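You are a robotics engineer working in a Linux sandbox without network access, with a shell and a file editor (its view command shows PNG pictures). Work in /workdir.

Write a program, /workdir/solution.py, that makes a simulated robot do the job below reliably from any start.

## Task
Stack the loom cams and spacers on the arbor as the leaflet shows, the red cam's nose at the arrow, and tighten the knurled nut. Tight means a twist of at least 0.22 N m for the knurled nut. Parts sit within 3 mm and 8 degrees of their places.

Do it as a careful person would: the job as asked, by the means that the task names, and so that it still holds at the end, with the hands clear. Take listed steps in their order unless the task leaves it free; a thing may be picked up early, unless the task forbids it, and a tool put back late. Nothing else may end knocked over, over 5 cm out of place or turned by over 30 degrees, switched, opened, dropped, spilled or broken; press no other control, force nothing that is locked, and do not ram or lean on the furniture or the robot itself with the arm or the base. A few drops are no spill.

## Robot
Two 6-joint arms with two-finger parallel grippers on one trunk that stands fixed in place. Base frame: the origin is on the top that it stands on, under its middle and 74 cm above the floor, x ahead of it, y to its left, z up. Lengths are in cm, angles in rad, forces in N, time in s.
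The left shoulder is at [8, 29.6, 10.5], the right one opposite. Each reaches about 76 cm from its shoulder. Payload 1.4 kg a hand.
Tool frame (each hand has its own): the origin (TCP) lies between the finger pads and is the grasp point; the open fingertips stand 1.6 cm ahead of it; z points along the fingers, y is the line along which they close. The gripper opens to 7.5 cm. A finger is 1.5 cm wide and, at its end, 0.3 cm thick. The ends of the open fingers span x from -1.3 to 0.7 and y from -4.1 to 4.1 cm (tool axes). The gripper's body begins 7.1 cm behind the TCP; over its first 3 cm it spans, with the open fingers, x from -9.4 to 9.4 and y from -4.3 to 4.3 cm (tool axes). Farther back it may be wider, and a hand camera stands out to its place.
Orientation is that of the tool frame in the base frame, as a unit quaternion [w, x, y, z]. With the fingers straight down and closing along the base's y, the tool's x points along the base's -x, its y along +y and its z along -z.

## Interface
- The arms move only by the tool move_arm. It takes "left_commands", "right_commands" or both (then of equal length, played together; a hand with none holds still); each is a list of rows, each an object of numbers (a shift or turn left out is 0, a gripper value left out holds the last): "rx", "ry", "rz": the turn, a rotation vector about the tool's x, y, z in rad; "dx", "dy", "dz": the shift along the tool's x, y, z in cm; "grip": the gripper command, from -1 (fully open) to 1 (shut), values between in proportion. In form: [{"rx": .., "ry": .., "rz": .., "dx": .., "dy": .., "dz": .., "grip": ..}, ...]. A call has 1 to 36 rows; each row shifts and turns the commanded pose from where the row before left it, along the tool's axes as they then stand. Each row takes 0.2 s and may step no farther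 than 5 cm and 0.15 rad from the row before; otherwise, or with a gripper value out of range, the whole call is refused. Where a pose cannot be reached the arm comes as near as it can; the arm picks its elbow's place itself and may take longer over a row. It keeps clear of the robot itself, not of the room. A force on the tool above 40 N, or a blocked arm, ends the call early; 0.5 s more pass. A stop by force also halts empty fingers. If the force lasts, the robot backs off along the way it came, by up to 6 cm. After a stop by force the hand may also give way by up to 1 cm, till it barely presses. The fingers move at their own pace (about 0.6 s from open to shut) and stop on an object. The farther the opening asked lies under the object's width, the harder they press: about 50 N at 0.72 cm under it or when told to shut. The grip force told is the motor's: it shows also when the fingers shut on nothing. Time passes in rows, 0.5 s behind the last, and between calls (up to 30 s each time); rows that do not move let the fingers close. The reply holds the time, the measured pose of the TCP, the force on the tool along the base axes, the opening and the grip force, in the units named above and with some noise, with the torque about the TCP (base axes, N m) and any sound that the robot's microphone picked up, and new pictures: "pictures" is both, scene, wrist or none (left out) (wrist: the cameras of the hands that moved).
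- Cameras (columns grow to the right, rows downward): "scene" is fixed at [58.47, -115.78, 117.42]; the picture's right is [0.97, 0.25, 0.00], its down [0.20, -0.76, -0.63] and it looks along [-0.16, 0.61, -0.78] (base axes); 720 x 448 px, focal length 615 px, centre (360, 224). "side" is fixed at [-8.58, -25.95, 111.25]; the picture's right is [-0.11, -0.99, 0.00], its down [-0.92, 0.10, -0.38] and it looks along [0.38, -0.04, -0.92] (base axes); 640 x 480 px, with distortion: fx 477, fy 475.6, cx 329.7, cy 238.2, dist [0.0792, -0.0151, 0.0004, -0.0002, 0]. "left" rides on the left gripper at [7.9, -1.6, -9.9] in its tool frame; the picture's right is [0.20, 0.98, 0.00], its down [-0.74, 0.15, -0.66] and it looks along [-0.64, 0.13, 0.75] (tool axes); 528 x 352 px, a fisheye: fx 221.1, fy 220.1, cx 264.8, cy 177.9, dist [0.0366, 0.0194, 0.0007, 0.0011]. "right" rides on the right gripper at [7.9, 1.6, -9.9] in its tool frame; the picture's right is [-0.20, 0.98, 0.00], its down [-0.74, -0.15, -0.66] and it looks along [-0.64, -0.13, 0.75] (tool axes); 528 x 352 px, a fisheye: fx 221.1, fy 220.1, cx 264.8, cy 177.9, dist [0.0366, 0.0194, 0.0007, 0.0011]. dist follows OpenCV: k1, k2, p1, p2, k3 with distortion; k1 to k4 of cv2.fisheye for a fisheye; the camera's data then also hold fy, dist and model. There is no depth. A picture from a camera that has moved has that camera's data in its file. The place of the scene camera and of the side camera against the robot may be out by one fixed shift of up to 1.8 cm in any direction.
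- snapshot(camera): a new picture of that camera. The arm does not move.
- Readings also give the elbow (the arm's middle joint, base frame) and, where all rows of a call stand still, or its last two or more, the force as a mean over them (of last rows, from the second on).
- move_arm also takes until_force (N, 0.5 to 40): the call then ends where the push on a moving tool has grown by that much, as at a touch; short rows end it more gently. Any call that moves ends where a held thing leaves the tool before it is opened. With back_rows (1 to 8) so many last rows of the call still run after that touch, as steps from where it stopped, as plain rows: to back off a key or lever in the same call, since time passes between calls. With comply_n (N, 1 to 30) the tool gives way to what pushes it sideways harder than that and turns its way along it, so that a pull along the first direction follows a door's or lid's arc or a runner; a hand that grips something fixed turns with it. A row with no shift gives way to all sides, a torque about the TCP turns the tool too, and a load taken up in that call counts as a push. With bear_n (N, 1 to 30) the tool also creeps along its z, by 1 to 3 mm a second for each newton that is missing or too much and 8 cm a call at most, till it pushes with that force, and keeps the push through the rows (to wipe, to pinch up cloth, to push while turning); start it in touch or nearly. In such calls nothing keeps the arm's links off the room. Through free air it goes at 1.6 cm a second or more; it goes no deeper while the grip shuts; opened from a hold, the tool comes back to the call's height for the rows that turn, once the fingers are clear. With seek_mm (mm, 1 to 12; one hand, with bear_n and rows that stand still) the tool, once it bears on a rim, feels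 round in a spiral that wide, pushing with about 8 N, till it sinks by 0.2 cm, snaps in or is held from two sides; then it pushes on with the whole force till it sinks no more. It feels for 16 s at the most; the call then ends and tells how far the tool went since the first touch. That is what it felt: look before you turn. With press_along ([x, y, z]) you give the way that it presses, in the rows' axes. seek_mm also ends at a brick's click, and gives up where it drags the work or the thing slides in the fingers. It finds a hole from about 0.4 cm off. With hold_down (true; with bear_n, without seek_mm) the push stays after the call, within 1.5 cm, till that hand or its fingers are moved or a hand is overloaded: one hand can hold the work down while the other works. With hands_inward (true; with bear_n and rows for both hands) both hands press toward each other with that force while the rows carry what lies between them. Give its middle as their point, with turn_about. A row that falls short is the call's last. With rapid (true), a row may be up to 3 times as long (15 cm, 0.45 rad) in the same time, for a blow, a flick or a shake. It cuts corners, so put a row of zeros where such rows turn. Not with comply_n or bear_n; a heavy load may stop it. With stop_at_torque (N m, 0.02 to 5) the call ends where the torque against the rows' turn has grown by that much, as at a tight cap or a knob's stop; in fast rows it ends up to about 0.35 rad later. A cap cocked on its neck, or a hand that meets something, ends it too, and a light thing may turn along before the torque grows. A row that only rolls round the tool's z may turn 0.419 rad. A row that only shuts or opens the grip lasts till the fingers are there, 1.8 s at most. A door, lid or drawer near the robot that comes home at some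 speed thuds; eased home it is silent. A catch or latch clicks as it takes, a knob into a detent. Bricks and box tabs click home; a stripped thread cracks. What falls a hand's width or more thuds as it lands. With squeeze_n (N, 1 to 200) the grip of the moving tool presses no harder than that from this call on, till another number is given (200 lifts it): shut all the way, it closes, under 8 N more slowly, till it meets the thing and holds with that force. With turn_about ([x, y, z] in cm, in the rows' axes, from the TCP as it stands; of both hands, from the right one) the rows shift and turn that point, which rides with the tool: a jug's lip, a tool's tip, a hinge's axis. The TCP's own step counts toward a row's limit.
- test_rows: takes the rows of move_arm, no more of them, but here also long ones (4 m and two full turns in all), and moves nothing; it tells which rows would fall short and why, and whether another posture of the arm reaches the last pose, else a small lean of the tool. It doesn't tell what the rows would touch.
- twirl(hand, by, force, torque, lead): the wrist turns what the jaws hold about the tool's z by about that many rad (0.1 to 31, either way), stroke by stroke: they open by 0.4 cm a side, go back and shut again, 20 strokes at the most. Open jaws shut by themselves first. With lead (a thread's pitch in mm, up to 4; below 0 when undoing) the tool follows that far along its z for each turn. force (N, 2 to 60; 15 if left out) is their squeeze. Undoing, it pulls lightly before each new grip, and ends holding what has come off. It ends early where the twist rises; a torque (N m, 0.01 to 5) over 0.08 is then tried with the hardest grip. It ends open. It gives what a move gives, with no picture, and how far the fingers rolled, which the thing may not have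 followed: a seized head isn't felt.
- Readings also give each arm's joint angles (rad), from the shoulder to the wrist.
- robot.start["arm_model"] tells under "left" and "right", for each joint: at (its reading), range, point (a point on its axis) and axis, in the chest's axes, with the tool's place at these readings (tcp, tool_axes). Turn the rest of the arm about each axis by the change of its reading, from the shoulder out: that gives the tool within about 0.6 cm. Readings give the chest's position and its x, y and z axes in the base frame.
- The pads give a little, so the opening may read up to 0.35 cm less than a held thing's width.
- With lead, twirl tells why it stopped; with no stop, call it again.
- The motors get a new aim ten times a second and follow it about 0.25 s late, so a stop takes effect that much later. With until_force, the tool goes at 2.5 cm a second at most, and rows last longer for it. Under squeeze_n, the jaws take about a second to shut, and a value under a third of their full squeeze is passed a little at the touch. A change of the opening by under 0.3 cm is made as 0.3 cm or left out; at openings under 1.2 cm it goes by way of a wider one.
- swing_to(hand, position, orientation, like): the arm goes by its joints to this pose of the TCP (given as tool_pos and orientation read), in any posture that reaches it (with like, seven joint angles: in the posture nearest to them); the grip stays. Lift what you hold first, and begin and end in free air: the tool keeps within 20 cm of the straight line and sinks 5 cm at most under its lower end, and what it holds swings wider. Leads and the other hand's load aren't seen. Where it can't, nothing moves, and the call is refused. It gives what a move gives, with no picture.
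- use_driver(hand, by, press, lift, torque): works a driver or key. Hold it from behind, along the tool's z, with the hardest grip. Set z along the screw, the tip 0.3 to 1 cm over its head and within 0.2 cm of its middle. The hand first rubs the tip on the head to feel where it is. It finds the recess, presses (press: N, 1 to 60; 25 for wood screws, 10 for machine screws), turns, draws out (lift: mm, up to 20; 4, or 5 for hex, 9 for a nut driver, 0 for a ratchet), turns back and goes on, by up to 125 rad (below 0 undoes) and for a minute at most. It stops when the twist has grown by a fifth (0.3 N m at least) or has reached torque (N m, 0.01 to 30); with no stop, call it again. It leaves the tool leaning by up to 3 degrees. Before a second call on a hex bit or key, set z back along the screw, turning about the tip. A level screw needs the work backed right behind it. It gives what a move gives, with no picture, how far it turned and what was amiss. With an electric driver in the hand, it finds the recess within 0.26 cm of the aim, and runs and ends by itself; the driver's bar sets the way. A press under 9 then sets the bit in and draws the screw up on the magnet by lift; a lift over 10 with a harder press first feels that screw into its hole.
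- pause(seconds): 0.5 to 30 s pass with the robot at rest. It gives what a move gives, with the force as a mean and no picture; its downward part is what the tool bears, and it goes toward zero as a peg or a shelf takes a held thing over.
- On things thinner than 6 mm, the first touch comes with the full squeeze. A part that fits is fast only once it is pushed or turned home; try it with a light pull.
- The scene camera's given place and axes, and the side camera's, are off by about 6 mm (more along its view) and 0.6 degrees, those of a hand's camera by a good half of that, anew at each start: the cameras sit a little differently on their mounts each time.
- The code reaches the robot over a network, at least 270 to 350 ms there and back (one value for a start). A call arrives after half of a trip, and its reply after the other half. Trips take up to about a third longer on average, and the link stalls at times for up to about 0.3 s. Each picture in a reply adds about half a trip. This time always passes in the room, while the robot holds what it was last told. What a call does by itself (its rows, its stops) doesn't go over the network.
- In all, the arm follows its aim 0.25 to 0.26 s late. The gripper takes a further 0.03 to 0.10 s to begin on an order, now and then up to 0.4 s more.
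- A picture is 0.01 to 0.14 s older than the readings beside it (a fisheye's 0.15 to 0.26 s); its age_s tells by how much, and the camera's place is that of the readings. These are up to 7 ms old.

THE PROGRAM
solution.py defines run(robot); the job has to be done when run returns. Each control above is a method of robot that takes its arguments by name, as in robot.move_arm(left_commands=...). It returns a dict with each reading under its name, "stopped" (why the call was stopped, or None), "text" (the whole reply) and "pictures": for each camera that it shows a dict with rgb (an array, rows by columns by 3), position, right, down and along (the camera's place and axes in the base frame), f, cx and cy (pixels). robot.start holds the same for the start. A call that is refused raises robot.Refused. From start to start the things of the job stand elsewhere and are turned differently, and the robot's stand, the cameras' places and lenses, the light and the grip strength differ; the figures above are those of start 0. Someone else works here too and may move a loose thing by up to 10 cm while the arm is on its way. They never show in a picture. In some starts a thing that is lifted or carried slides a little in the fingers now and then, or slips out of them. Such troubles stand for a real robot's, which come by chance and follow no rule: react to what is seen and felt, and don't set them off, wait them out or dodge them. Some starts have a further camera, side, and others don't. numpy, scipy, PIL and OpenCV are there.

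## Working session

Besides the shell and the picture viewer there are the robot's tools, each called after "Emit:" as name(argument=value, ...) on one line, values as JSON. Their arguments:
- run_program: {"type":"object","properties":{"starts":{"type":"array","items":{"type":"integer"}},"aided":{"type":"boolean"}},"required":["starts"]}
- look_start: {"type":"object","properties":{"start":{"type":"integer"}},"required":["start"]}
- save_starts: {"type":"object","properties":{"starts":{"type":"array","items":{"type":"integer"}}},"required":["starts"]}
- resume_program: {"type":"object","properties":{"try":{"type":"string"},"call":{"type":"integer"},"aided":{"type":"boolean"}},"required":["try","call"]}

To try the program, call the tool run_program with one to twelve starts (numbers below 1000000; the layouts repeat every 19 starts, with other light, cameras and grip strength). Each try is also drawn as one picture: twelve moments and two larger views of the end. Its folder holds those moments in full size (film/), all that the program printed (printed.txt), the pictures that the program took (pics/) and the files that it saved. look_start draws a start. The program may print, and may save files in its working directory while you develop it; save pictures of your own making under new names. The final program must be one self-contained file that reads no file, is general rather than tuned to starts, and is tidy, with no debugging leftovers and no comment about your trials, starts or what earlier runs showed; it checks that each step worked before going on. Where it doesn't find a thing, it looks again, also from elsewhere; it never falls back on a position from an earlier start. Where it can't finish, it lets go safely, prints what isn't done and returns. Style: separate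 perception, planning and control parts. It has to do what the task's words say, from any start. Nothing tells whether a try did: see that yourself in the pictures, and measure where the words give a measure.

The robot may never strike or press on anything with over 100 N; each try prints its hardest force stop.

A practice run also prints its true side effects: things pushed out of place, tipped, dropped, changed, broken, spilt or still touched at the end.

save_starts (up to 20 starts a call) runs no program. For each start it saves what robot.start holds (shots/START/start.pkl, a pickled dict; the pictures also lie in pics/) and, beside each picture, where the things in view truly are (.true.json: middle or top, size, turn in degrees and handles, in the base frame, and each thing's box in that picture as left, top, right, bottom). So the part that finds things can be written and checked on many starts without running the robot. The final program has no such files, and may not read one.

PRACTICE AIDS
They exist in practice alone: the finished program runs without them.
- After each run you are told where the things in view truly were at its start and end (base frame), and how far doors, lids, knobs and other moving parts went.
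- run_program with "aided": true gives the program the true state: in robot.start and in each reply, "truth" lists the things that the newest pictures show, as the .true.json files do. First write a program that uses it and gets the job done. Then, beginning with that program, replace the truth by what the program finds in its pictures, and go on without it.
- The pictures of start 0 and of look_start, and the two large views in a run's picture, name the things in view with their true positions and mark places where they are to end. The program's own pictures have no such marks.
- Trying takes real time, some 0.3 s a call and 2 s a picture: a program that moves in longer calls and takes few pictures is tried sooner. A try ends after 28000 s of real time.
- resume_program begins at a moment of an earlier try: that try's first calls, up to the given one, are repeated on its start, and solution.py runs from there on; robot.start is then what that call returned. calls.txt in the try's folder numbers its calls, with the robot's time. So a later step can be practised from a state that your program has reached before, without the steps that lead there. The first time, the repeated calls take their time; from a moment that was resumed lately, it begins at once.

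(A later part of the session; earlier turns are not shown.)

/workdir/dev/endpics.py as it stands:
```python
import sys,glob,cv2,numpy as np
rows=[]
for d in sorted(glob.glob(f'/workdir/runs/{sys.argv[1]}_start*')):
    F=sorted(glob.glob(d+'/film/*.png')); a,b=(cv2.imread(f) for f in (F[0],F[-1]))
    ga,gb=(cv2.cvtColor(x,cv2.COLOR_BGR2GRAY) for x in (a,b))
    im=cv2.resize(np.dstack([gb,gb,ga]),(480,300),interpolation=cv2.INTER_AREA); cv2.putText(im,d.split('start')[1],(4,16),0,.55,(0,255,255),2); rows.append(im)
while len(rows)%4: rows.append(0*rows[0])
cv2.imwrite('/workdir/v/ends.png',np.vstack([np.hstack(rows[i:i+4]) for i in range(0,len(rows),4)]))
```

```bash
cd /workdir && sed -n 1720,2112p solution.py
```

```text
        arm.reach(raised(arm.tool, GraspPlanner.READY), 0.6, 1)
        self.watch_load(arm)
        return arm

    def watch_load(self, arm, measure=True):
        """Checks that the part is still in the fingers and measures how it sits there; tells if the plate was seen."""
        view, plate_seen = self.cell.look(arm)
        kind = arm.load.kind
        if not arm.holds(kind):
            raise Trouble(f"the {kind.name} has slipped out of the fingers")
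        if not measure:
            return plate_seen
        guess = arm.tool @ self.taken_as
        fit = fit_part(view, kind, guess, doubt_of(kind, 0.2, 0.2, 0.02, 0.1), 7, arm.tool @ arm.load.pose)
        if fit.support < 0.5 and not self.on_stud(arm):
            slides = np.c_[0.6 * bearing(np.arange(0, 360, 60) * DEG)[:, (0, 2, 1)], np.zeros((6, 3))]
            guesses = arm.tool @ displaced(arm.load.pose, slides)
            slid = best_fit(view, kind, guesses, doubt_of(kind, 0.2, 0.2, 0.04, 0.1))
            if slid.support > 0.75:
                fit, self.taken_as = slid, inverse(arm.tool) @ slid.pose
        if fit.support > 0.5:
            arm.load.pose = inverse(arm.tool) @ fit.pose
        return plate_seen

    def on_stud(self, arm):
        """Whether the held part is down on the arbor or just over its end."""
        part = arm.tool @ arm.load.pose
        return gap(part, self.world.plate) < 2 and part[2, 3] < STUD_TOP + 1

    def set_down(self, arm, spot):
        """Puts the held part on the table; returns it as it then lies."""
        self.cell.travel(arm, arm.model.angles(raised(spot, GraspPlanner.READY) @ inverse(arm.load.pose)))
        self.watch_load(arm)
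        arm.reach(raised(spot, 1) @ inverse(arm.load.pose), 0.3, 2)
        for depth in (0.1, 0.4, 0.7, 1.0):
            if arm.push(raised(spot, -depth) @ inverse(arm.load.pose)) > 0.3:
                break
        arm.push(raised(arm.tool, -0.1))  # with the push still on, the opening fingers would strike the table
        self.world.parts.append(Part(arm.load.kind, spot, 1.0, True))
        self.let_go(arm)
        return self.world.parts[-1]

    def on_arbor(self, arm, step, z, spin=0.0):
        """The tool's pose that has the held part's underside at this height on the arbor's axis."""
        load = arm.load.pose
        yaw = yaw_of(self.world.place(step) if arm.load.kind.is_cam else arm.tool @ load)
        place = flat_pose(*self.world.plate[:2, 3], yaw + spin, z)
        return arm.model.tool(arm.within_reach(leaned(arm.model, place, inverse(load), lean_allowed(z))[0]))

    def hover(self, arm, planner, holds):
        """Brings the hand over the arbor in the best of these poses in the part's frame, and returns that one."""
        best, z = holds[planner.costs_at_arbor(arm.model, holds).argmin()], STUD_TOP + 2
        self.cell.travel(arm, leaned(arm.model, self.world.place(planner.step, z), best, lean_allowed(z))[0])
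        return best

    def carry_to_arbor(self, arm, planner):
        spins = [0] if arm.load.kind.is_cam else np.arange(0, 2 * np.pi, 10 * DEG)
        self.hover(arm, planner, make_pose(turn(2, spins), (0, 0, 0)) @ inverse(arm.load.pose))
        self.watch_load(arm)

    def centre(self, arm, step, z, measure=True, tolerance=0.12):
        """Brings the held part on to the arbor's axis at this height, as the hand's camera sees both."""
        for _ in range(5):
            arm.reach(self.on_arbor(arm, step, z), 0.7 * tolerance, 2)
            plate_seen = self.watch_load(arm, measure)
            miss = twist_between(arm.tool @ arm.load.pose, self.on_arbor(arm, step, z) @ arm.load.pose)
            if plate_seen and length(miss[:2]) < tolerance and abs(miss[2]) < 0.25:
                return
        if not plate_seen or length(miss[:2]) > 2 * tolerance:
            raise Trouble(f"the {arm.load.kind.name} does not come to rest over the arbor")

    def lower(self, arm, step, z, most_lag):
        """Lowers the held part along the arbor's axis; if it lags, it is wriggled under a light push."""
        wriggle = (0.05 if arm.load.kind.is_cam else 0.25) * np.sign(arm.angles[5])
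        for deeper, spin in ((0, 0), (0.2, wriggle), (0.3, -wriggle), (0.4, wriggle), (0.4, -wriggle)):
            lag = arm.push(self.on_arbor(arm, step, z - deeper, spin)) - deeper
            if lag < most_lag:
                return
        raise Trouble(f"the {arm.load.kind.name} catches on the arbor")

    def deepest(self, arm, step, tools):
        """The lowest height on the shank for the part, from which the palm stays clear of the stud.

        tools gives the tool's pose for a height of the part.
        """
        heights = np.arange(self.world.place(step)[2, 3], SHANK_TOP, 0.2)
        angles = arm.model.angles(np.array([tools(z) for z in heights]))
        room = arm.model.clearance(angles, arm.model.body_spheres(), self.world.arbor())
        return heights[room < 0.3].max(initial=heights[0] - 0.2) + 0.2

    def feel_nut(self, arm, step):
        """Rests the held nut on the stud's end, beside its bore, to learn how far it sits from the camera.

        The picture tells the nut's direction well, but its shiny chamfers blur its size and so its distance.
        """
        aside = 0.9 * arm.tool[:3, 1] * (1, 1, 0)
        arm.reach(shifted(self.on_arbor(arm, step, STUD_TOP + 0.6), aside), 0.15, 2)
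        for depth in (0.5, 0.8, 1.1):
            if arm.push(shifted(self.on_arbor(arm, step, STUD_TOP - depth), aside)) > 0.45:
                break
        else:
            raise Trouble("the nut does not meet the stud")
        self.watch_load(arm, measure=False)
        nut = arm.tool @ arm.load.pose
        ray = transform(nut, (0, 0, NUT.height)) - (arm.tool @ arm.model.mount)[:3, 3]
        arm.load.pose = inverse(arm.tool) @ shifted(nut, ray * (STUD_TOP - nut[2, 3]) / ray[2])
        arm.push(shifted(self.on_arbor(arm, step, STUD_TOP + 0.5), aside))

    def thread(self, arm, step):
        """Sets the held nut on the stud, or slides a cam or ring down the shank as far as the hand can go."""
        if arm.load.kind is NUT:
            self.centre(arm, step, STUD_TOP + 0.7, tolerance=0.2)
            self.feel_nut(arm, step)
            self.centre(arm, step, STUD_TOP + 0.4, measure=False, tolerance=0.1)
            self.lower(arm, step, STUD_TOP - 0.8, 0.4)
            return
        self.centre(arm, step, STUD_TOP + 0.45)
        self.lower(arm, step, STUD_TOP - 0.8, 0.5)
        lowest = self.deepest(arm, step, lambda z: self.on_arbor(arm, step, z))
        entered = max(SHANK_TOP - 1.1, self.world.place(step)[2, 3] - 0.2)
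        self.centre(arm, step, SHANK_TOP + 0.4)
        self.lower(arm, step, entered, 0.5)
        for z in np.arange(lowest, entered, 3.0)[::-1]:
            self.lower(arm, step, z, 0.6)
        self.watch_load(arm)

    def retake(self, arm, step, part, hold):
        """With the hand over the arbor: grips a part that hangs on it and lifts it off."""
        def tools(z):
            place = flat_pose(*part.middle[:2], yaw_of(part.pose), z)
            return arm.model.tool(leaned(arm.model, place, hold, lean_allowed(z))[0])

        underside = max(part.middle[2] - part.kind.height / 2 - 0.3, self.world.place(step)[2, 3] + 0.1)
        if underside < self.deepest(arm, step, tools):
            raise Trouble(f"the {part.kind.name} is stuck on the shank, below the fingers' reach")
        arm.set_opening(2 * part.kind.radius + 2)
        for z in (max(underside + 2, SHANK_TOP), underside):
            arm.reach(tools(z), 0.2, 3)
        self.grip(arm, part)
        self.rise(arm)

    def rise(self, arm):
        """Lifts the hand straight up till it is clear of the arbor or of the parts, leaning it as the wrist needs."""
        tool = arm.tool
        height = FINGERTIP + (STUD_TOP + 1.2 if gap(tool, self.world.plate) < 3 else GraspPlanner.READY)
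        arm.aim = arm.angles if tool[2, 3] < arm.model.tool(arm.aim)[2, 3] else arm.aim
        for z in np.arange(height, tool[2, 3], -3.0)[::-1]:
            tips = flat_pose(*tool[:2, 3], 0, z - FINGERTIP)
            goal = leaned(arm.model, tips, inverse(tips) @ raised(tool, z - tool[2, 3]), 25 * DEG)[0]
            arm.follow(arm.line(arm.model.tool(goal), 1.0))

    def let_go(self, arm):
        """Opens the fingers and lifts them clear."""
        width, arm.load = 2 * arm.load.kind.radius + 0.6 if arm.load else 0, None
        arm.set_opening(max(arm.opening, width) + 1.0)
        self.rise(arm)


class NutTurner:
    """Turns the nut down the stud with the fingers, stroke by stroke, and feels for the twist at its seat."""
    TIPS, OPENING = 13.1, 5.0  # the fingertips' height, which is clear of the collar, and their opening between strokes
    ROW = 0.125  # the turn of one row
    TIGHT = 0.34  # the rise of the twist in N m over that of the running nut: the 0.22 asked for, and a margin
    MOST_TURN = 60

    def __init__(self, cell):
        self.cell, self.world, self.readings = cell, cell.world, []

    def stroke(self, arm):
        """The longest run of angles through which the hand can turn clockwise about the arbor's axis."""
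        places = make_pose(turn(2, -np.arange(0, 4 * np.pi, self.ROW)), (*self.world.plate[:2, 3], self.TIPS))
        angles = leaned(arm.model, places, make_pose(hand_down(0, 0), (0, 0, FINGERTIP)), 4 * DEG)[0]
        free = arm.model.nominal.leeway(angles) > LEEWAY - 0.015
        hand = arm.model.hand_spheres(self.OPENING)
        free[free] = arm.model.clearance(angles[free], hand, self.cell.obstacles(arm)) > 0.3
        runs = [list(run) for is_free, run in itertools.groupby(range(len(free)), free.__getitem__) if is_free]
        return angles[max(runs, key=len, default=[])]

    def rises(self):
        """The readings of the twist, less what the joints' friction and the running nut show."""
        return np.subtract(self.readings, min(np.median(self.readings), 0.2))

    def tight(self):
        if not self.readings:
            return False
        return self.rises()[-1] > self.TIGHT or len(self.readings) > 8 and self.rises()[-8:].min() > 0.8 * self.TIGHT

    def tighten(self, arm):
        """With the hand round the nut or just over it: turns it till it is tight, and lets go of it."""
        turned, arm.load = 0, None
        while turned < self.MOST_TURN:
            arm.set_opening(self.OPENING)
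            self.cell.look(arm)
            path = self.stroke(arm)
            if len(path) < 6:
                raise Trouble(f"the {arm.hand} hand has no room to turn the nut")
            back = path[abs(path[:, 5] - arm.angles[5]).argmin()::-1]
            arm.follow([*arm.line(arm.model.tool(back[0])), *back[1:]])
            arm.reach(arm.model.tool(path[0]), 0.12, 3)
            arm.set_opening(0)
            if not arm.holds(NUT):
                raise Trouble(f"the fingers closed to {arm.opening} cm, which does not fit the nut")
            row = 1
            while row < len(path):
                count = 3 if self.readings and self.rises()[-1] < 0.1 else 1
                arm.follow(path[row:row + count])
                self.readings.append(arm.torque)
                row += count
                if self.tight():
                    arm.set_opening(self.OPENING)
                    return
            turned += (len(path) - 1) * self.ROW
        raise Trouble("the nut does not get tight")


class Job:
    """Works through the leaflet's steps.  Each move starts from what is held and seen, so mishaps are made good."""
    MOST_MOVES = 30  # for one step

    def __init__(self, robot):
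        self.cell = Cell(robot)
        self.world, self.handler, self.turner = self.cell.world, Handler(self.cell), NutTurner(self.cell)
        self.at_arbor = None  # the arm that may have left the step's part on the arbor
        self.threaded = False  # whether the part was felt to go on the arbor before it was let go
        self.failures_with_hold = 0

    @property
    def step(self):
        return len(self.world.stack)

    @property
    def kind(self):
        return STEPS[self.step][0]

    def holder(self):
        return next((arm for arm in self.cell.arms if arm.load), None)

    def planner(self, part=None):
        cell = self.cell
        obstacles = {arm.model: self.world.obstacles(part) + cell.other(arm).room_taken_at_rest() for arm in cell.arms}
        return GraspPlanner(self.world, self.step, obstacles, cell.rng)

    def fetch(self):
        """Takes up the step's part, or brings it to lie so that it can be taken to the arbor."""
        part = self.cell.find(self.kind)
        part.certainty = min(part.certainty, SURE + 0.05)  # should this go wrong, others of its kind come first
        planner = self.planner(part)
        grasp, spot = planner.choose(part)
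        if grasp is None:
            self.handler.shove(part, *planner.plan_shove(part))
            return
        arm, self.failures_with_hold = self.handler.take(part, grasp), 0
        if spot is not None:
            part = self.handler.set_down(arm, spot)
            if part.stands:
                self.handler.shove(part, *self.planner(part).plan_shove(part))

    def put_aside(self, arm):
        cost, spot = self.planner().plan_set_down(arm.model, inverse(arm.load.pose), arm.tool)
        if not np.isfinite(cost):
            raise Trouble(f"there is no room to put the {arm.load.kind.name} down")
        self.handler.set_down(arm, spot)

    def mount(self, arm):
        """Puts the held part on the arbor and lets go of it, the nut once it is tight."""
        self.handler.carry_to_arbor(arm, self.planner())
        self.handler.thread(arm, self.step)
        self.at_arbor, self.threaded = arm, True
        if self.kind is NUT:
            self.turner.tighten(arm)
        self.handler.let_go(arm)

    def find_on_arbor(self, arm):
        """The step's part as the hand's camera shows it on the arbor, or None, and whether it is seated there."""
        world, kind, seat = self.world, self.kind, self.world.place(self.step)
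        view = self.cell.look(arm)[0].behind(world.arbor(0.25)[2:4])
        square = doubt_of(kind, 0.07, 0.25, 0.02, 0.08)
        fit, least = fit_part(view, kind, seat, square, 5), 0.45
        if not self.threaded or fit.support < least:
            higher = [world.place(self.step, z) for z in np.arange(seat[2, 3] + 0.8, STUD_TOP - 0.5, 0.8)]
            fits, least = [fit, best_fit(view, kind, higher, square)], 0.6
            if kind is not NUT:
                top = world.place(self.step, SHANK_TOP)
                askew = [top @ flat_pose(0, 0, yaw * DEG) for yaw in (-30, 0, 30)]
                leans = 25 * DEG * bearing(np.arange(0, 360, 60) * DEG)
                caught = [*askew, *displaced(raised(top, 0.3), np.c_[0 * leans, leans])]
                fits.append(best_fit(view, kind, caught, doubt_of(kind, 0.3, 0.3, 0.1, 0.3)))
            fit = max(fits, key=lambda fit: fit.support)
        off = twist_between(seat, fit.pose)
        if fit.in_sight < 0.4 or fit.support < least:
            return None, False
        return Part(kind, fit.pose), abs(off[2]) < 0.5 and length(off[3:6 if kind.is_cam else 5]) < 8 * DEG

    def inspect(self, arm):
        """Checks by eye that the step is done; a part that is on the arbor but not home is taken on from there."""
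        loose_nut = self.kind is NUT and not self.turner.tight()
        part, seated = self.find_on_arbor(arm)
        if loose_nut or not seated:
            planner = self.planner()
            hold = self.handler.hover(arm, planner, planner.poses)
            part, seated = self.find_on_arbor(arm)
        if seated and not loose_nut:
            self.world.stack.append(self.kind)
        elif part and self.kind is NUT:
            self.turner.tighten(arm)
            self.handler.rise(arm)
            return
        elif part:
            self.handler.retake(arm, self.step, part, hold)
        self.at_arbor, self.threaded = None, False

    def make_move(self):
        arm = self.holder()
        if arm and (self.failures_with_hold >= 2 or arm.load.kind is UPTURNED_NUT):
            self.put_aside(arm)
        elif arm:
            self.mount(arm)
        elif self.at_arbor:
            self.inspect(self.at_arbor)
        else:
            self.fetch()

    def lift_clear(self, arm, stuck):
        """Lifts a hand clear of the work, and notes where a part may be that is lost or stays stuck on the arbor."""
        if arm.load and arm.holds(arm.load.kind) and not (stuck and self.handler.on_stud(arm)):
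            self.handler.rise(arm)
        elif not arm.parked:
            if arm.load:
                self.world.parts.append(Part(self.kind, flat_pose(*arm.tool[:2, 3]), SURE))
                self.at_arbor = arm if gap(arm.tool, self.world.plate) < 6 else None
            self.handler.let_go(arm)

    def recover(self):
        """After a mishap the hands rise as far as they will go; the next move is planned from there."""
        for arm in self.cell.arms:
            for failures in range(4):
                with carrying_on("On lifting a hand clear"):
                    self.lift_clear(arm, stuck=failures >= 2)
                    break
        self.failures_with_hold += self.holder() is not None

    def note_mishap(self, again):
        """What went wrong may have upset the part; a posture in which it keeps going wrong is shunned."""
        self.threaded = False
        self.world.fallen.add(self.kind)
        for arm in self.cell.arms:
            arm.model.setbacks += [arm.angles] if again and not arm.parked else []

    def do_step(self):
        step, mishaps = self.step, []
        for _ in range(self.MOST_MOVES):
            try:
                self.make_move()
            except Trouble as trouble:
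                print(f"Step {step + 1}: {trouble}.")
                self.note_mishap(again=bool(mishaps))
                mishaps.append(trouble)
                self.recover()
            if self.step > step:
                for arm in self.cell.arms:
                    arm.model.setbacks.clear()
                return
            if sum(isinstance(mishap, NotFound) for mishap in mishaps) == 2:
                break
        raise Trouble(f"the {self.kind.name} did not go on after {len(mishaps)} mishaps")

    def carry_out(self):
        self.cell.prepare()
        while self.step < len(STEPS):
            self.do_step()

    def withdraw(self):
        """Puts down what a hand still holds and draws both arms back from the work."""
        for _ in range(3):
            with carrying_on("On drawing back"):
                if self.step < len(STEPS):
                    self.recover()
                if self.holder():
                    self.put_aside(self.holder())
                for arm in self.cell.arms:
                    self.cell.park(arm)
                return


def run(robot):
    job = Job(robot)
    try:
        job.carry_out()
        print(f"Done: all parts are seated on the arbor, and the nut took {job.turner.rises()[-1]:.2f} N m.")
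    except Trouble as trouble:
        print(f"Stopped: {trouble}.  Not done: {', '.join(kind.name for kind, _ in STEPS[job.step:])}.")
    job.withdraw()
```

Emit:
run_program(starts=[133000,271829,314159,161803,577215,602214,141421,173205,223606,693147,867530,424242])

```text
start 133000: the program ran to its end; ended at 1228 s after 602 calls; force stops 0; side effects: none; picture: runs/049_start133000/film.png
truly, at the start (base frame, cm): loom cam middle [31.9, -8.1, 0.6], turned 159.0 degrees; cam spacer middle [14.4, -23.7, 0.6], turned -11.0 degrees; loom cam middle [41.2, -61.2, 0.6], turned -150.0 degrees; cam spacer middle [30.6, 6.9, 0.6], turned 32.0 degrees; loom cam middle [15.4, -8.0, 0.6], turned -93.0 degrees; cam spacer middle [27.5, -41.7, 0.6], turned -22.0 degrees; loom cam middle [52.4, -32.3, 0.6], turned 149.0 degrees; thrust collar middle [67.6, -38.6, 0.5], turned -156.0 degrees; knurled nut middle [62.8, -45.4, 0.9], turned 67.0 degrees; cam leaflet middle [61.1, -5.9, 13.3], turned -41.0 degrees
truly, at the end (base frame, cm): loom cam middle [34.6, -25.0, 3.6], turned -45.0 degrees; cam spacer middle [33.8, -24.2, 7.2], turned -107.0 degrees; loom cam middle [34.6, -23.4, 6.0], turned 46.0 degrees; cam spacer middle [33.8, -24.1, 9.6], turned -14.0 degrees; loom cam middle [33.0, -23.3, 8.4], turned 134.0 degrees; cam spacer middle [33.8, -24.1, 4.8], turned -88.0 degrees; loom cam middle [32.9, -25.1, 10.8], turned -135.0 degrees; thrust collar middle [33.9, -24.2, 11.9], turned -32.0 degrees; knurled nut middle [33.8, -24.2, 13.3], turned 120.0 degrees; fabric microscope focus knob middle [72.6, 28.5, 28.0], turned to 0.9 degrees (shut 0.0, open 280.0)
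truly, parts that move: fabric microscope focus knob turns from 0 (shut) to 280 (open) degrees: 0.9 at the start, 0.9 to 0.9 on the way, 0.9 at the end
Done: all parts are seated on the arbor, and the nut took 0.35 N m.

start 271829: the program ran to its end; ended at 1222 s after 581 calls; force stops 0; side effects: none; picture: runs/049_start271829/film.png
truly, at the start (base frame, cm): loom cam middle [37.2, 20.5, 0.6], turned -113.0 degrees; cam spacer middle [18.7, 11.8, 0.6], turned -71.0 degrees; loom cam middle [20.7, -14.0, 0.6], turned -15.0 degrees; cam spacer middle [42.0, 29.6, 0.6], turned -169.0 degrees; loom cam middle [25.2, 31.1, 0.6], turned -73.0 degrees; cam spacer middle [11.7, 2.6, 0.6], turned -112.0 degrees; loom cam middle [42.0, -3.5, 0.6], turned -130.0 degrees; thrust collar middle [30.8, -28.1, 0.5], turned -40.0 degrees; knurled nut middle [36.0, -16.3, 0.9], turned -144.0 degrees; cam leaflet middle [59.1, 12.5, 13.3], turned -87.0 degrees
truly, at the end (base frame, cm): loom cam middle [26.8, 7.8, 3.6], turned -89.0 degrees; cam spacer middle [26.8, 9.0, 4.8], turned 170.0 degrees; loom cam middle [28.0, 9.0, 6.0], turned -1.0 degrees; cam spacer middle [26.8, 9.0, 9.6], turned -179.0 degrees; loom cam middle [26.8, 10.2, 8.4], turned 90.0 degrees; cam spacer middle [26.8, 8.9, 7.2], turned -13.0 degrees; loom cam middle [25.6, 9.0, 10.8], turned 180.0 degrees; thrust collar middle [26.8, 8.9, 11.9], turned -160.0 degrees; knurled nut middle [26.8, 9.0, 13.3], turned -140.0 degrees
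Step 7: the right arm stopped short: out of reach.
Done: all parts are seated on the arbor, and the nut took 0.40 N m.

start 314159: the program ran to its end; ended at 1153 s after 542 calls; force stops 0; side effects: none; picture: runs/049_start314159/film.png
truly, at the start (base frame, cm): loom cam middle [47.8, 27.1, 0.6], turned -5.0 degrees; cam spacer middle [29.9, 32.4, 0.6], turned 68.0 degrees; loom cam middle [18.1, 1.5, 0.6], turned 168.0 degrees; cam spacer middle [56.1, 36.5, 0.6], turned 153.0 degrees; loom cam middle [33.2, 50.7, 0.6], turned 125.0 degrees; cam spacer middle [17.0, 32.4, 0.6], turned 152.0 degrees; loom cam middle [40.2, 15.0, 0.6], turned 24.0 degrees; thrust collar middle [-0.5, 13.8, 0.5], turned -28.0 degrees; knurled nut middle [18.8, -12.8, 0.9], turned -132.0 degrees; cam leaflet middle [54.5, 3.4, 13.3], turned -131.0 degrees
truly, at the end (base frame, cm): loom cam middle [31.6, 22.0, 3.6], turned -135.0 degrees; cam spacer middle [32.4, 22.7, 4.8], turned 51.0 degrees; loom cam middle [33.2, 22.0, 6.0], turned -45.0 degrees; cam spacer middle [32.4, 22.7, 9.6], turned -104.0 degrees; loom cam middle [33.2, 23.6, 8.4], turned 45.0 degrees; cam spacer middle [32.4, 22.8, 7.2], turned -163.0 degrees; loom cam middle [31.6, 23.6, 10.8], turned 135.0 degrees; thrust collar middle [32.3, 22.7, 11.9], turned 105.0 degrees; knurled nut middle [32.4, 22.8, 13.3], turned 170.0 degrees; cam leaflet middle [54.5, 3.4, 13.3], turned -131.0 degrees
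Done: all parts are seated on the arbor, and the nut took 0.48 N m.

start 161803: the program ran to its end; ended at 1197 s after 555 calls; force stops 0; side effects: none; picture: runs/049_start161803/film.png
truly, at the start (base frame, cm): loom cam middle [32.4, 16.7, 0.6], turned -75.0 degrees; cam spacer middle [25.1, 16.4, 0.6], turned 114.0 degrees; loom cam middle [6.0, -11.3, 0.6], turned 72.0 degrees; cam spacer middle [28.3, 39.3, 0.6], turned 72.0 degrees; loom cam middle [28.8, 27.2, 0.6], turned 78.0 degrees; cam spacer middle [28.7, -21.9, 0.6], turned -148.0 degrees; loom cam middle [36.6, -12.7, 0.6], turned 32.0 degrees; thrust collar middle [39.9, -3.9, 0.5], turned -35.0 degrees; knurled nut middle [36.9, -22.5, 0.9], turned -130.0 degrees; cam leaflet middle [57.7, -8.2, 13.3], turned -88.0 degrees
truly, at the end (base frame, cm): loom cam middle [26.8, 2.8, 3.6], turned -90.0 degrees; cam spacer middle [26.8, 4.0, 4.8], turned 104.0 degrees; loom cam middle [28.0, 4.0, 6.0], turned 0.0 degrees; cam spacer middle [26.9, 4.0, 9.6], turned -8.0 degrees; loom cam middle [26.8, 5.2, 8.4], turned 90.0 degrees; cam spacer middle [26.8, 4.1, 7.2], turned 173.0 degrees; loom cam middle [25.6, 4.0, 10.8], turned 179.0 degrees; thrust collar middle [26.7, 4.0, 11.9], turned -156.0 degrees; knurled nut middle [26.8, 4.0, 13.3], turned 129.0 degrees
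Done: all parts are seated on the arbor, and the nut took 0.43 N m.

start 577215: the program ran to its end; ended at 1284 s after 574 calls; force stops 0; side effects: none; picture: runs/049_start577215/film.png
truly, at the start (base frame, cm): loom cam middle [29.8, 20.1, 0.6], turned -142.0 degrees; cam spacer middle [25.5, 34.8, 0.6], turned 145.0 degrees; loom cam middle [24.1, -19.4, 0.6], turned -110.0 degrees; cam spacer middle [44.5, 36.1, 0.6], turned -45.0 degrees; loom cam middle [34.4, 46.3, 0.6], turned 25.0 degrees; cam spacer middle [13.0, 5.5, 0.6], turned 62.0 degrees; loom cam middle [34.0, -13.2, 0.6], turned -29.0 degrees; thrust collar middle [44.8, 4.8, 0.5], turned 11.0 degrees; knurled nut middle [39.5, -23.2, 0.9], turned 64.0 degrees; cam leaflet middle [58.9, 10.2, 13.3], turned -90.0 degrees
truly, at the end (base frame, cm): loom cam middle [26.8, 7.8, 3.6], turned -91.0 degrees; loom cam middle [28.0, 9.0, 6.0], turned -2.0 degrees; loom cam middle [26.8, 10.2, 8.4], turned 90.0 degrees; loom cam middle [25.6, 9.0, 10.8], turned 180.0 degrees; thrust collar middle [26.8, 9.0, 11.9], turned 2.0 degrees; knurled nut middle [26.8, 9.0, 13.3], turned -76.0 degrees
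Step 9: the knurled nut is not where it was seen.
Done: all parts are seated on the arbor, and the nut took 0.45 N m.

start 602214: the program ran to its end; ended at 1248 s after 586 calls; force stops 0; side effects: none; picture: runs/049_start602214/film.png
truly, at the start (base frame, cm): loom cam middle [36.6, 13.1, 0.6], turned -39.0 degrees; cam spacer middle [29.5, 22.3, 0.6], turned -61.0 degrees; loom cam middle [34.1, -14.3, 0.6], turned 153.0 degrees; cam spacer middle [34.8, 39.5, 0.6], turned -37.0 degrees; loom cam middle [15.6, 43.0, 0.6], turned 92.0 degrees; cam spacer middle [7.9, -8.9, 0.6], turned -154.0 degrees; loom cam middle [22.6, -5.7, 0.6], turned 176.0 degrees; thrust collar middle [15.8, 5.3, 0.5], turned 153.0 degrees; knurled nut middle [33.8, -28.3, 0.9], turned 176.0 degrees; cam leaflet middle [60.1, 4.3, 13.3], turned -96.0 degrees
truly, at the end (base frame, cm): loom cam middle [26.8, 7.8, 3.6], turned -90.0 degrees; cam spacer middle [26.8, 9.0, 4.8], turned -60.0 degrees; loom cam middle [28.0, 9.0, 6.0], turned -1.0 degrees; cam spacer middle [26.8, 9.1, 7.2], turned -128.0 degrees; loom cam middle [26.8, 10.2, 8.4], turned 90.0 degrees; cam spacer middle [26.9, 9.0, 9.6], turned 44.0 degrees; loom cam middle [25.6, 9.0, 10.8], turned 180.0 degrees; thrust collar middle [26.8, 9.0, 11.9], turned -25.0 degrees; knurled nut middle [26.8, 9.0, 13.3], turned 90.0 degrees
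Step 4: the left arm stopped short: stopped in row 15 (left hand): the held thing left the tool; the commanded pose is now the measured one.
Step 6: the spacer is not where it was seen.
Done: all parts are seated on the arbor, and the nut took 0.41 N m.

start 141421: the program ran to its end; ended at 1371 s after 676 calls; force stops 0; side effects: none; picture: runs/049_start141421/film.png
truly, at the start (base frame, cm): loom cam middle [31.8, 12.9, 0.6], turned -145.0 degrees; cam spacer middle [0.8, 8.9, 0.6], turned 9.0 degrees; loom cam middle [26.9, -27.5, 0.6], turned 126.0 degrees; cam spacer middle [28.7, 30.2, 0.6], turned -46.0 degrees; loom cam middle [27.2, 41.7, 0.6], turned -73.0 degrees; cam spacer middle [4.9, -15.4, 0.6], turned -170.0 degrees; loom cam middle [30.2, 1.1, 0.6], turned -78.0 degrees; thrust collar middle [36.0, -9.7, 0.5], turned -43.0 degrees; knurled nut middle [40.1, -32.5, 0.9], turned -72.0 degrees; cam leaflet middle [54.0, 14.7, 13.3], turned -96.0 degrees
truly, at the end (base frame, cm): loom cam middle [21.8, 2.8, 3.6], turned -89.0 degrees; cam spacer middle [21.8, 4.0, 4.8], turned -68.0 degrees; loom cam middle [23.0, 4.0, 6.0], turned 0.0 degrees; cam spacer middle [21.8, 4.0, 9.6], turned 53.0 degrees; loom cam middle [21.8, 5.2, 8.4], turned 89.0 degrees; cam spacer middle [21.8, 4.0, 7.2], turned 84.0 degrees; loom cam middle [20.6, 4.0, 10.8], turned 179.0 degrees; thrust collar middle [21.8, 4.0, 11.9], turned 178.0 degrees; knurled nut middle [21.8, 4.0, 13.3], turned 119.0 degrees
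Step 7: the blue cam has slipped out of the fingers.
Done: all parts are seated on the arbor, and the nut took 0.35 N m.

start 173205: the program ran to its end; ended at 1135 s after 527 calls; force stops 0; side effects: none; picture: runs/049_start173205/film.png
truly, at the start (base frame, cm): loom cam middle [25.7, 24.8, 0.6], turned -15.0 degrees; cam spacer middle [17.6, 27.0, 0.6], turned -36.0 degrees; loom cam middle [9.2, -8.9, 0.6], turned 89.0 degrees; cam spacer middle [33.6, 45.1, 0.6], turned 157.0 degrees; loom cam middle [23.1, 51.7, 0.6], turned -130.0 degrees; cam spacer middle [4.6, 8.3, 0.6], turned 155.0 degrees; loom cam middle [24.4, -0.9, 0.6], turned 77.0 degrees; thrust collar middle [33.1, 4.4, 0.5], turned -1.0 degrees; knurled nut middle [37.1, -11.2, 0.9], turned 157.0 degrees; cam leaflet middle [54.6, 15.2, 13.3], turned -95.0 degrees
truly, at the end (base frame, cm): loom cam middle [21.8, 12.8, 3.6], turned -91.0 degrees; cam spacer middle [21.8, 13.9, 4.8], turned 3.0 degrees; loom cam middle [23.0, 14.0, 6.0], turned 0.0 degrees; cam spacer middle [21.7, 13.9, 9.6], turned -163.0 degrees; loom cam middle [21.8, 15.2, 8.4], turned 90.0 degrees; cam spacer middle [21.8, 14.0, 7.2], turned -126.0 degrees; loom cam middle [20.6, 14.0, 10.8], turned 180.0 degrees; thrust collar middle [21.7, 14.0, 11.9], turned 9.0 degrees; knurled nut middle [21.8, 14.0, 13.3], turned -123.0 degrees
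Done: all parts are seated on the arbor, and the nut took 0.34 N m.

start 223606: the program ran to its end; ended at 1271 s after 574 calls; force stops 0; side effects: none; picture: runs/049_start223606/film.png
truly, at the start (base frame, cm): loom cam middle [29.8, 20.1, 0.6], turned -142.0 degrees; cam spacer middle [25.5, 34.8, 0.6], turned 145.0 degrees; loom cam middle [24.1, -19.4, 0.6], turned -110.0 degrees; cam spacer middle [44.5, 36.1, 0.6], turned -45.0 degrees; loom cam middle [34.4, 46.3, 0.6], turned 25.0 degrees; cam spacer middle [13.0, 5.5, 0.6], turned 62.0 degrees; loom cam middle [34.0, -13.2, 0.6], turned -29.0 degrees; thrust collar middle [44.8, 4.8, 0.5], turned 11.0 degrees; knurled nut middle [39.5, -23.2, 0.9], turned 64.0 degrees; cam leaflet middle [58.9, 10.2, 13.3], turned -90.0 degrees
truly, at the end (base frame, cm): loom cam middle [26.8, 7.8, 3.6], turned -89.0 degrees; cam spacer middle [26.8, 8.9, 7.2], turned 121.0 degrees; loom cam middle [28.0, 9.0, 6.0], turned 0.0 degrees; cam spacer middle [26.8, 9.0, 9.6], turned -46.0 degrees; loom cam middle [26.8, 10.2, 8.4], turned 90.0 degrees; cam spacer middle [26.8, 9.1, 4.8], turned -176.0 degrees; loom cam middle [25.6, 9.0, 10.8], turned 180.0 degrees; thrust collar middle [26.8, 9.0, 11.9], turned -151.0 degrees; knurled nut middle [26.8, 9.0, 13.3], turned 89.0 degrees
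Done: all parts are seated on the arbor, and the nut took 0.40 N m.

start 693147: the program ran to its end; ended at 1319 s after 602 calls; force stops 0; side effects: none; picture: runs/049_start693147/film.png
truly, at the start (base frame, cm): loom cam middle [34.0, 39.2, 0.6], turned -105.0 degrees; cam spacer middle [24.4, 33.6, 0.6], turned -119.0 degrees; loom cam middle [8.5, -13.4, 0.6], turned 7.0 degrees; cam spacer middle [37.7, 53.6, 0.6], turned -133.0 degrees; loom cam middle [12.9, 50.1, 0.6], turned -63.0 degrees; cam spacer middle [22.7, 7.2, 0.6], turned -135.0 degrees; loom cam middle [42.1, 9.4, 0.6], turned 129.0 degrees; thrust collar middle [37.6, -10.2, 0.5], turned 153.0 degrees; knurled nut middle [28.9, -14.9, 0.9], turned -61.0 degrees; cam leaflet middle [59.9, 24.6, 13.3], turned -93.0 degrees
truly, at the end (base frame, cm): loom cam middle [26.8, 17.8, 3.6], turned -90.0 degrees; cam spacer middle [26.7, 19.0, 7.2], turned -39.0 degrees; loom cam middle [28.0, 19.0, 6.0], turned -1.0 degrees; cam spacer middle [26.8, 18.9, 9.6], turned 138.0 degrees; loom cam middle [26.8, 20.2, 8.4], turned 90.0 degrees; loom cam middle [25.6, 19.0, 10.8], turned 180.0 degrees; thrust collar middle [26.7, 19.0, 11.9], turned -167.0 degrees; knurled nut middle [26.8, 19.0, 13.3], turned 2.0 degrees
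Done: all parts are seated on the arbor, and the nut took 0.35 N m.

start 867530: the program ran to its end; ended at 1239 s after 598 calls; force stops 0; side effects: none; picture: runs/049_start867530/film.png
truly, at the start (base frame, cm): loom cam middle [36.6, 13.1, 0.6], turned -39.0 degrees; cam spacer middle [29.5, 22.3, 0.6], turned -61.0 degrees; loom cam middle [34.1, -14.3, 0.6], turned 153.0 degrees; cam spacer middle [34.8, 39.5, 0.6], turned -37.0 degrees; loom cam middle [15.6, 43.0, 0.6], turned 92.0 degrees; cam spacer middle [7.9, -8.9, 0.6], turned -154.0 degrees; loom cam middle [22.6, -5.7, 0.6], turned 176.0 degrees; thrust collar middle [15.8, 5.3, 0.5], turned 153.0 degrees; knurled nut middle [33.8, -28.3, 0.9], turned 176.0 degrees; cam leaflet middle [60.1, 4.3, 13.3], turned -96.0 degrees
truly, at the end (base frame, cm): loom cam middle [26.8, 7.8, 3.6], turned -89.0 degrees; cam spacer middle [26.8, 9.0, 4.8], turned -28.0 degrees; loom cam middle [28.0, 9.0, 6.0], turned 0.0 degrees; cam spacer middle [26.8, 8.9, 9.6], turned -126.0 degrees; loom cam middle [26.8, 10.2, 8.4], turned 90.0 degrees; cam spacer middle [26.7, 9.0, 7.2], turned -102.0 degrees; loom cam middle [25.6, 9.0, 10.8], turned 180.0 degrees; thrust collar middle [26.7, 9.0, 11.9], turned -45.0 degrees; knurled nut middle [26.8, 9.0, 13.3], turned -61.0 degrees
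Step 8: the thrust collar does not come to rest over the arbor.
Done: all parts are seated on the arbor, and the nut took 0.35 N m.

start 424242: the program ran to its end; ended at 1149 s after 562 calls; force stops 0; side effects: none; picture: runs/049_start424242/film.png
truly, at the start (base frame, cm): loom cam middle [32.7, 15.2, 0.6], turned 93.0 degrees; cam spacer middle [17.7, 27.0, 0.6], turned 136.0 degrees; loom cam middle [13.2, -9.7, 0.6], turned 90.0 degrees; cam spacer middle [40.5, 32.0, 0.6], turned -131.0 degrees; loom cam middle [19.5, 47.8, 0.6], turned -79.0 degrees; cam spacer middle [24.7, -2.1, 0.6], turned -129.0 degrees; loom cam middle [35.1, 1.6, 0.6], turned 67.0 degrees; thrust collar middle [28.9, -28.6, 0.5], turned -55.0 degrees; knurled nut middle [27.5, -16.9, 0.9], turned 69.0 degrees; cam leaflet middle [55.4, 18.5, 13.3], turned -89.0 degrees
truly, at the end (base frame, cm): loom cam middle [21.8, 7.8, 3.6], turned -91.0 degrees; cam spacer middle [21.9, 9.0, 4.8], turned 154.0 degrees; loom cam middle [23.0, 9.0, 6.0], turned -1.0 degrees; cam spacer middle [21.8, 9.1, 7.2], turned -163.0 degrees; loom cam middle [21.8, 10.2, 8.4], turned 90.0 degrees; cam spacer middle [21.8, 9.1, 9.6], turned 12.0 degrees; loom cam middle [20.6, 9.0, 10.8], turned -180.0 degrees; thrust collar middle [21.9, 9.0, 11.9], turned -145.0 degrees; knurled nut middle [21.8, 9.0, 13.3], turned 145.0 degrees
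Step 2: the left arm stopped short: stopped in row 7 (left hand): the held thing left the tool; the commanded pose is now the measured one.
Step 8: the right arm stopped short: stopped in row 7 (right hand): the held thing left the tool; the commanded pose is now the measured one.
Done: all parts are seated on the arbor, and the nut took 0.35 N m.
```

```bash
cd /workdir && export OMP_NUM_THREADS=1 OPENBLAS_NUM_THREADS=1 && python dev/endpics.py 049; md5sum solution.py; for d in runs/047_* runs/048_* runs/049_*; do echo "$(basename $d) slips=$(grep -c 'left the tool\|slipped' $d/printed.txt) other=$(grep '^Step\|^On \|^Stopped' $d/printed.txt | grep -vc 'left the tool\|slipped') $(grep -o 'took [0-9.]* N m' $d/printed.txt)"; done
```

```text
ed189f8924fcc38c336a1654be1801fb  solution.py
047_start114000 slips=0 other=0 took 0.37 N m
047_start114001 slips=0 other=1 took 0.41 N m
047_start114002 slips=0 other=0 took 0.40 N m
047_start114003 slips=2 other=0 took 0.41 N m
047_start114004 slips=0 other=0 took 0.41 N m
047_start114005 slips=1 other=0 took 0.40 N m
047_start114006 slips=0 other=0 took 0.45 N m
047_start114007 slips=0 other=0 took 0.42 N m
047_start114008 slips=0 other=0 took 0.35 N m
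047_start114009 slips=0 other=0 took 0.45 N m
048_start114010 slips=0 other=0 took 0.40 N m
048_start114011 slips=1 other=0 took 0.51 N m
048_start114012 slips=0 other=1 took 0.40 N m
048_start114013 slips=1 other=0 took 0.48 N m
048_start114014 slips=1 other=0 took 0.41 N m
048_start114015 slips=1 other=1 took 0.35 N m
048_start114016 slips=0 other=0 took 0.48 N m
048_start114017 slips=0 other=1 took 0.36 N m
048_start114018 slips=2 other=0 took 0.41 N m
049_start133000 slips=0 other=0 took 0.35 N m
049_start141421 slips=1 other=0 took 0.35 N m
049_start161803 slips=0 other=0 took 0.43 N m
049_start173205 slips=0 other=0 took 0.34 N m
049_start223606 slips=0 other=0 took 0.40 N m
049_start271829 slips=0 other=1 took 0.40 N m
049_start314159 slips=0 other=0 took 0.48 N m
049_start424242 slips=2 other=0 took 0.35 N m
049_start577215 slips=0 other=1 took 0.45 N m
049_start602214 slips=1 other=1 took 0.41 N m
049_start693147 slips=0 other=0 took 0.35 N m
049_start867530 slips=0 other=1 took 0.35 N m
```

View /workdir/v/ends.png

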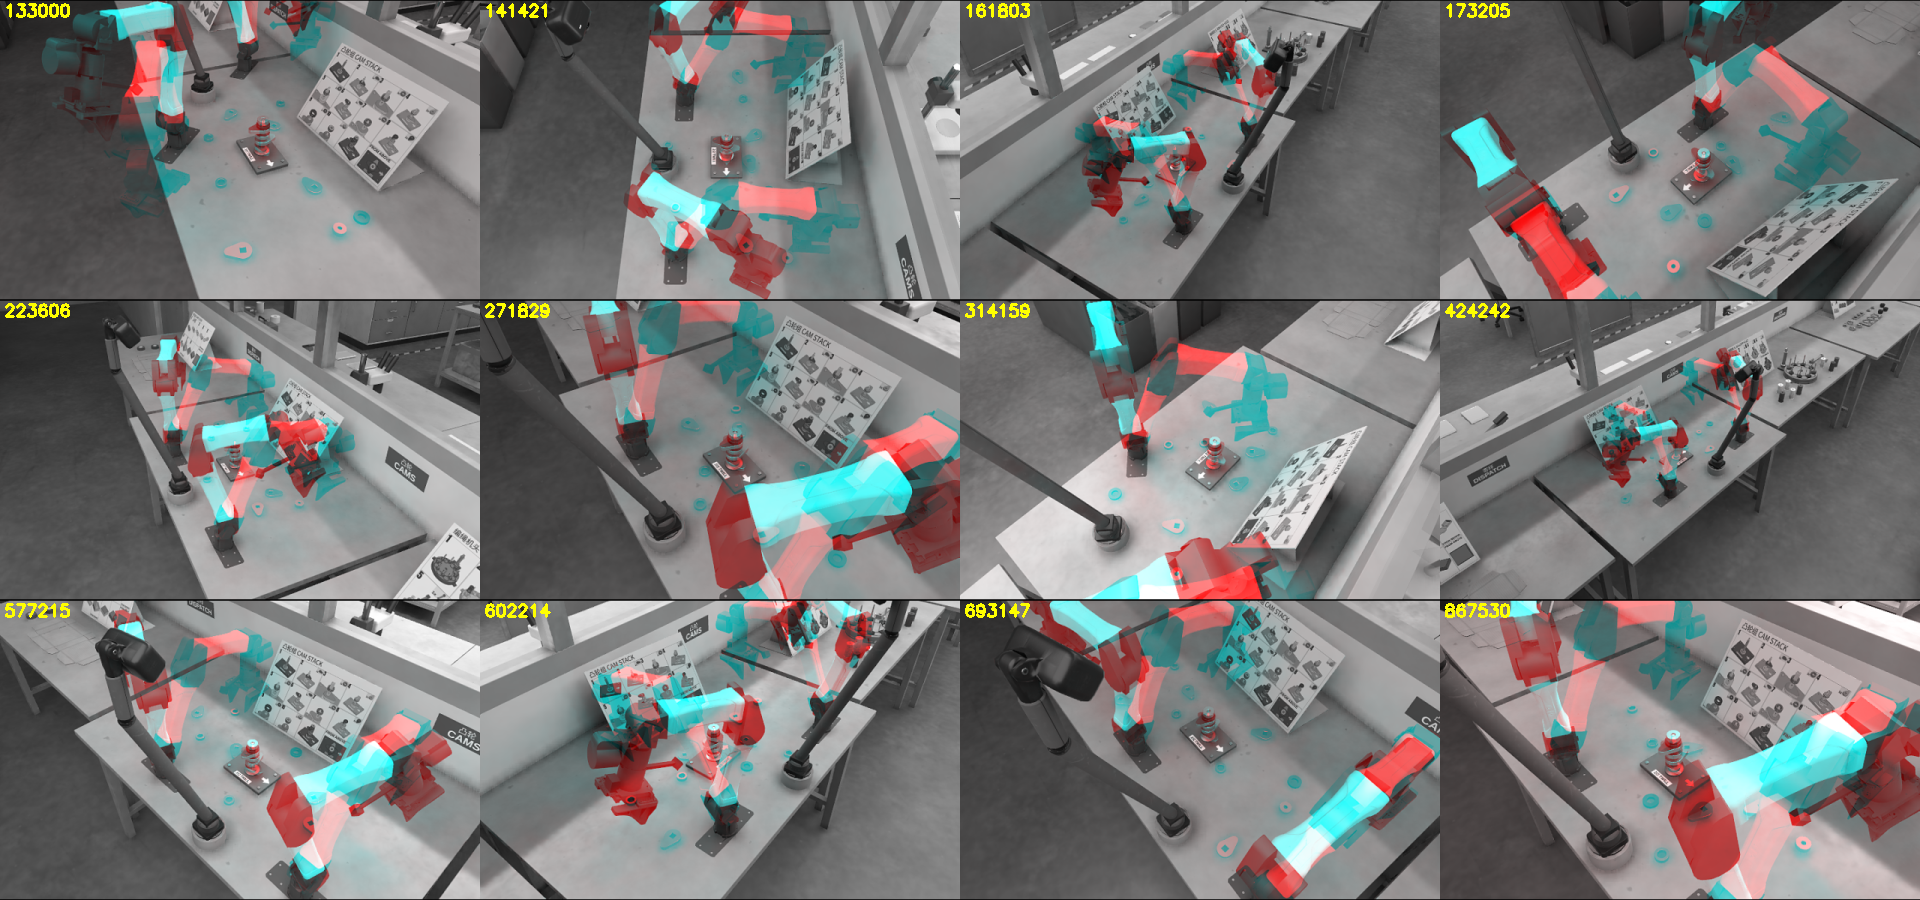

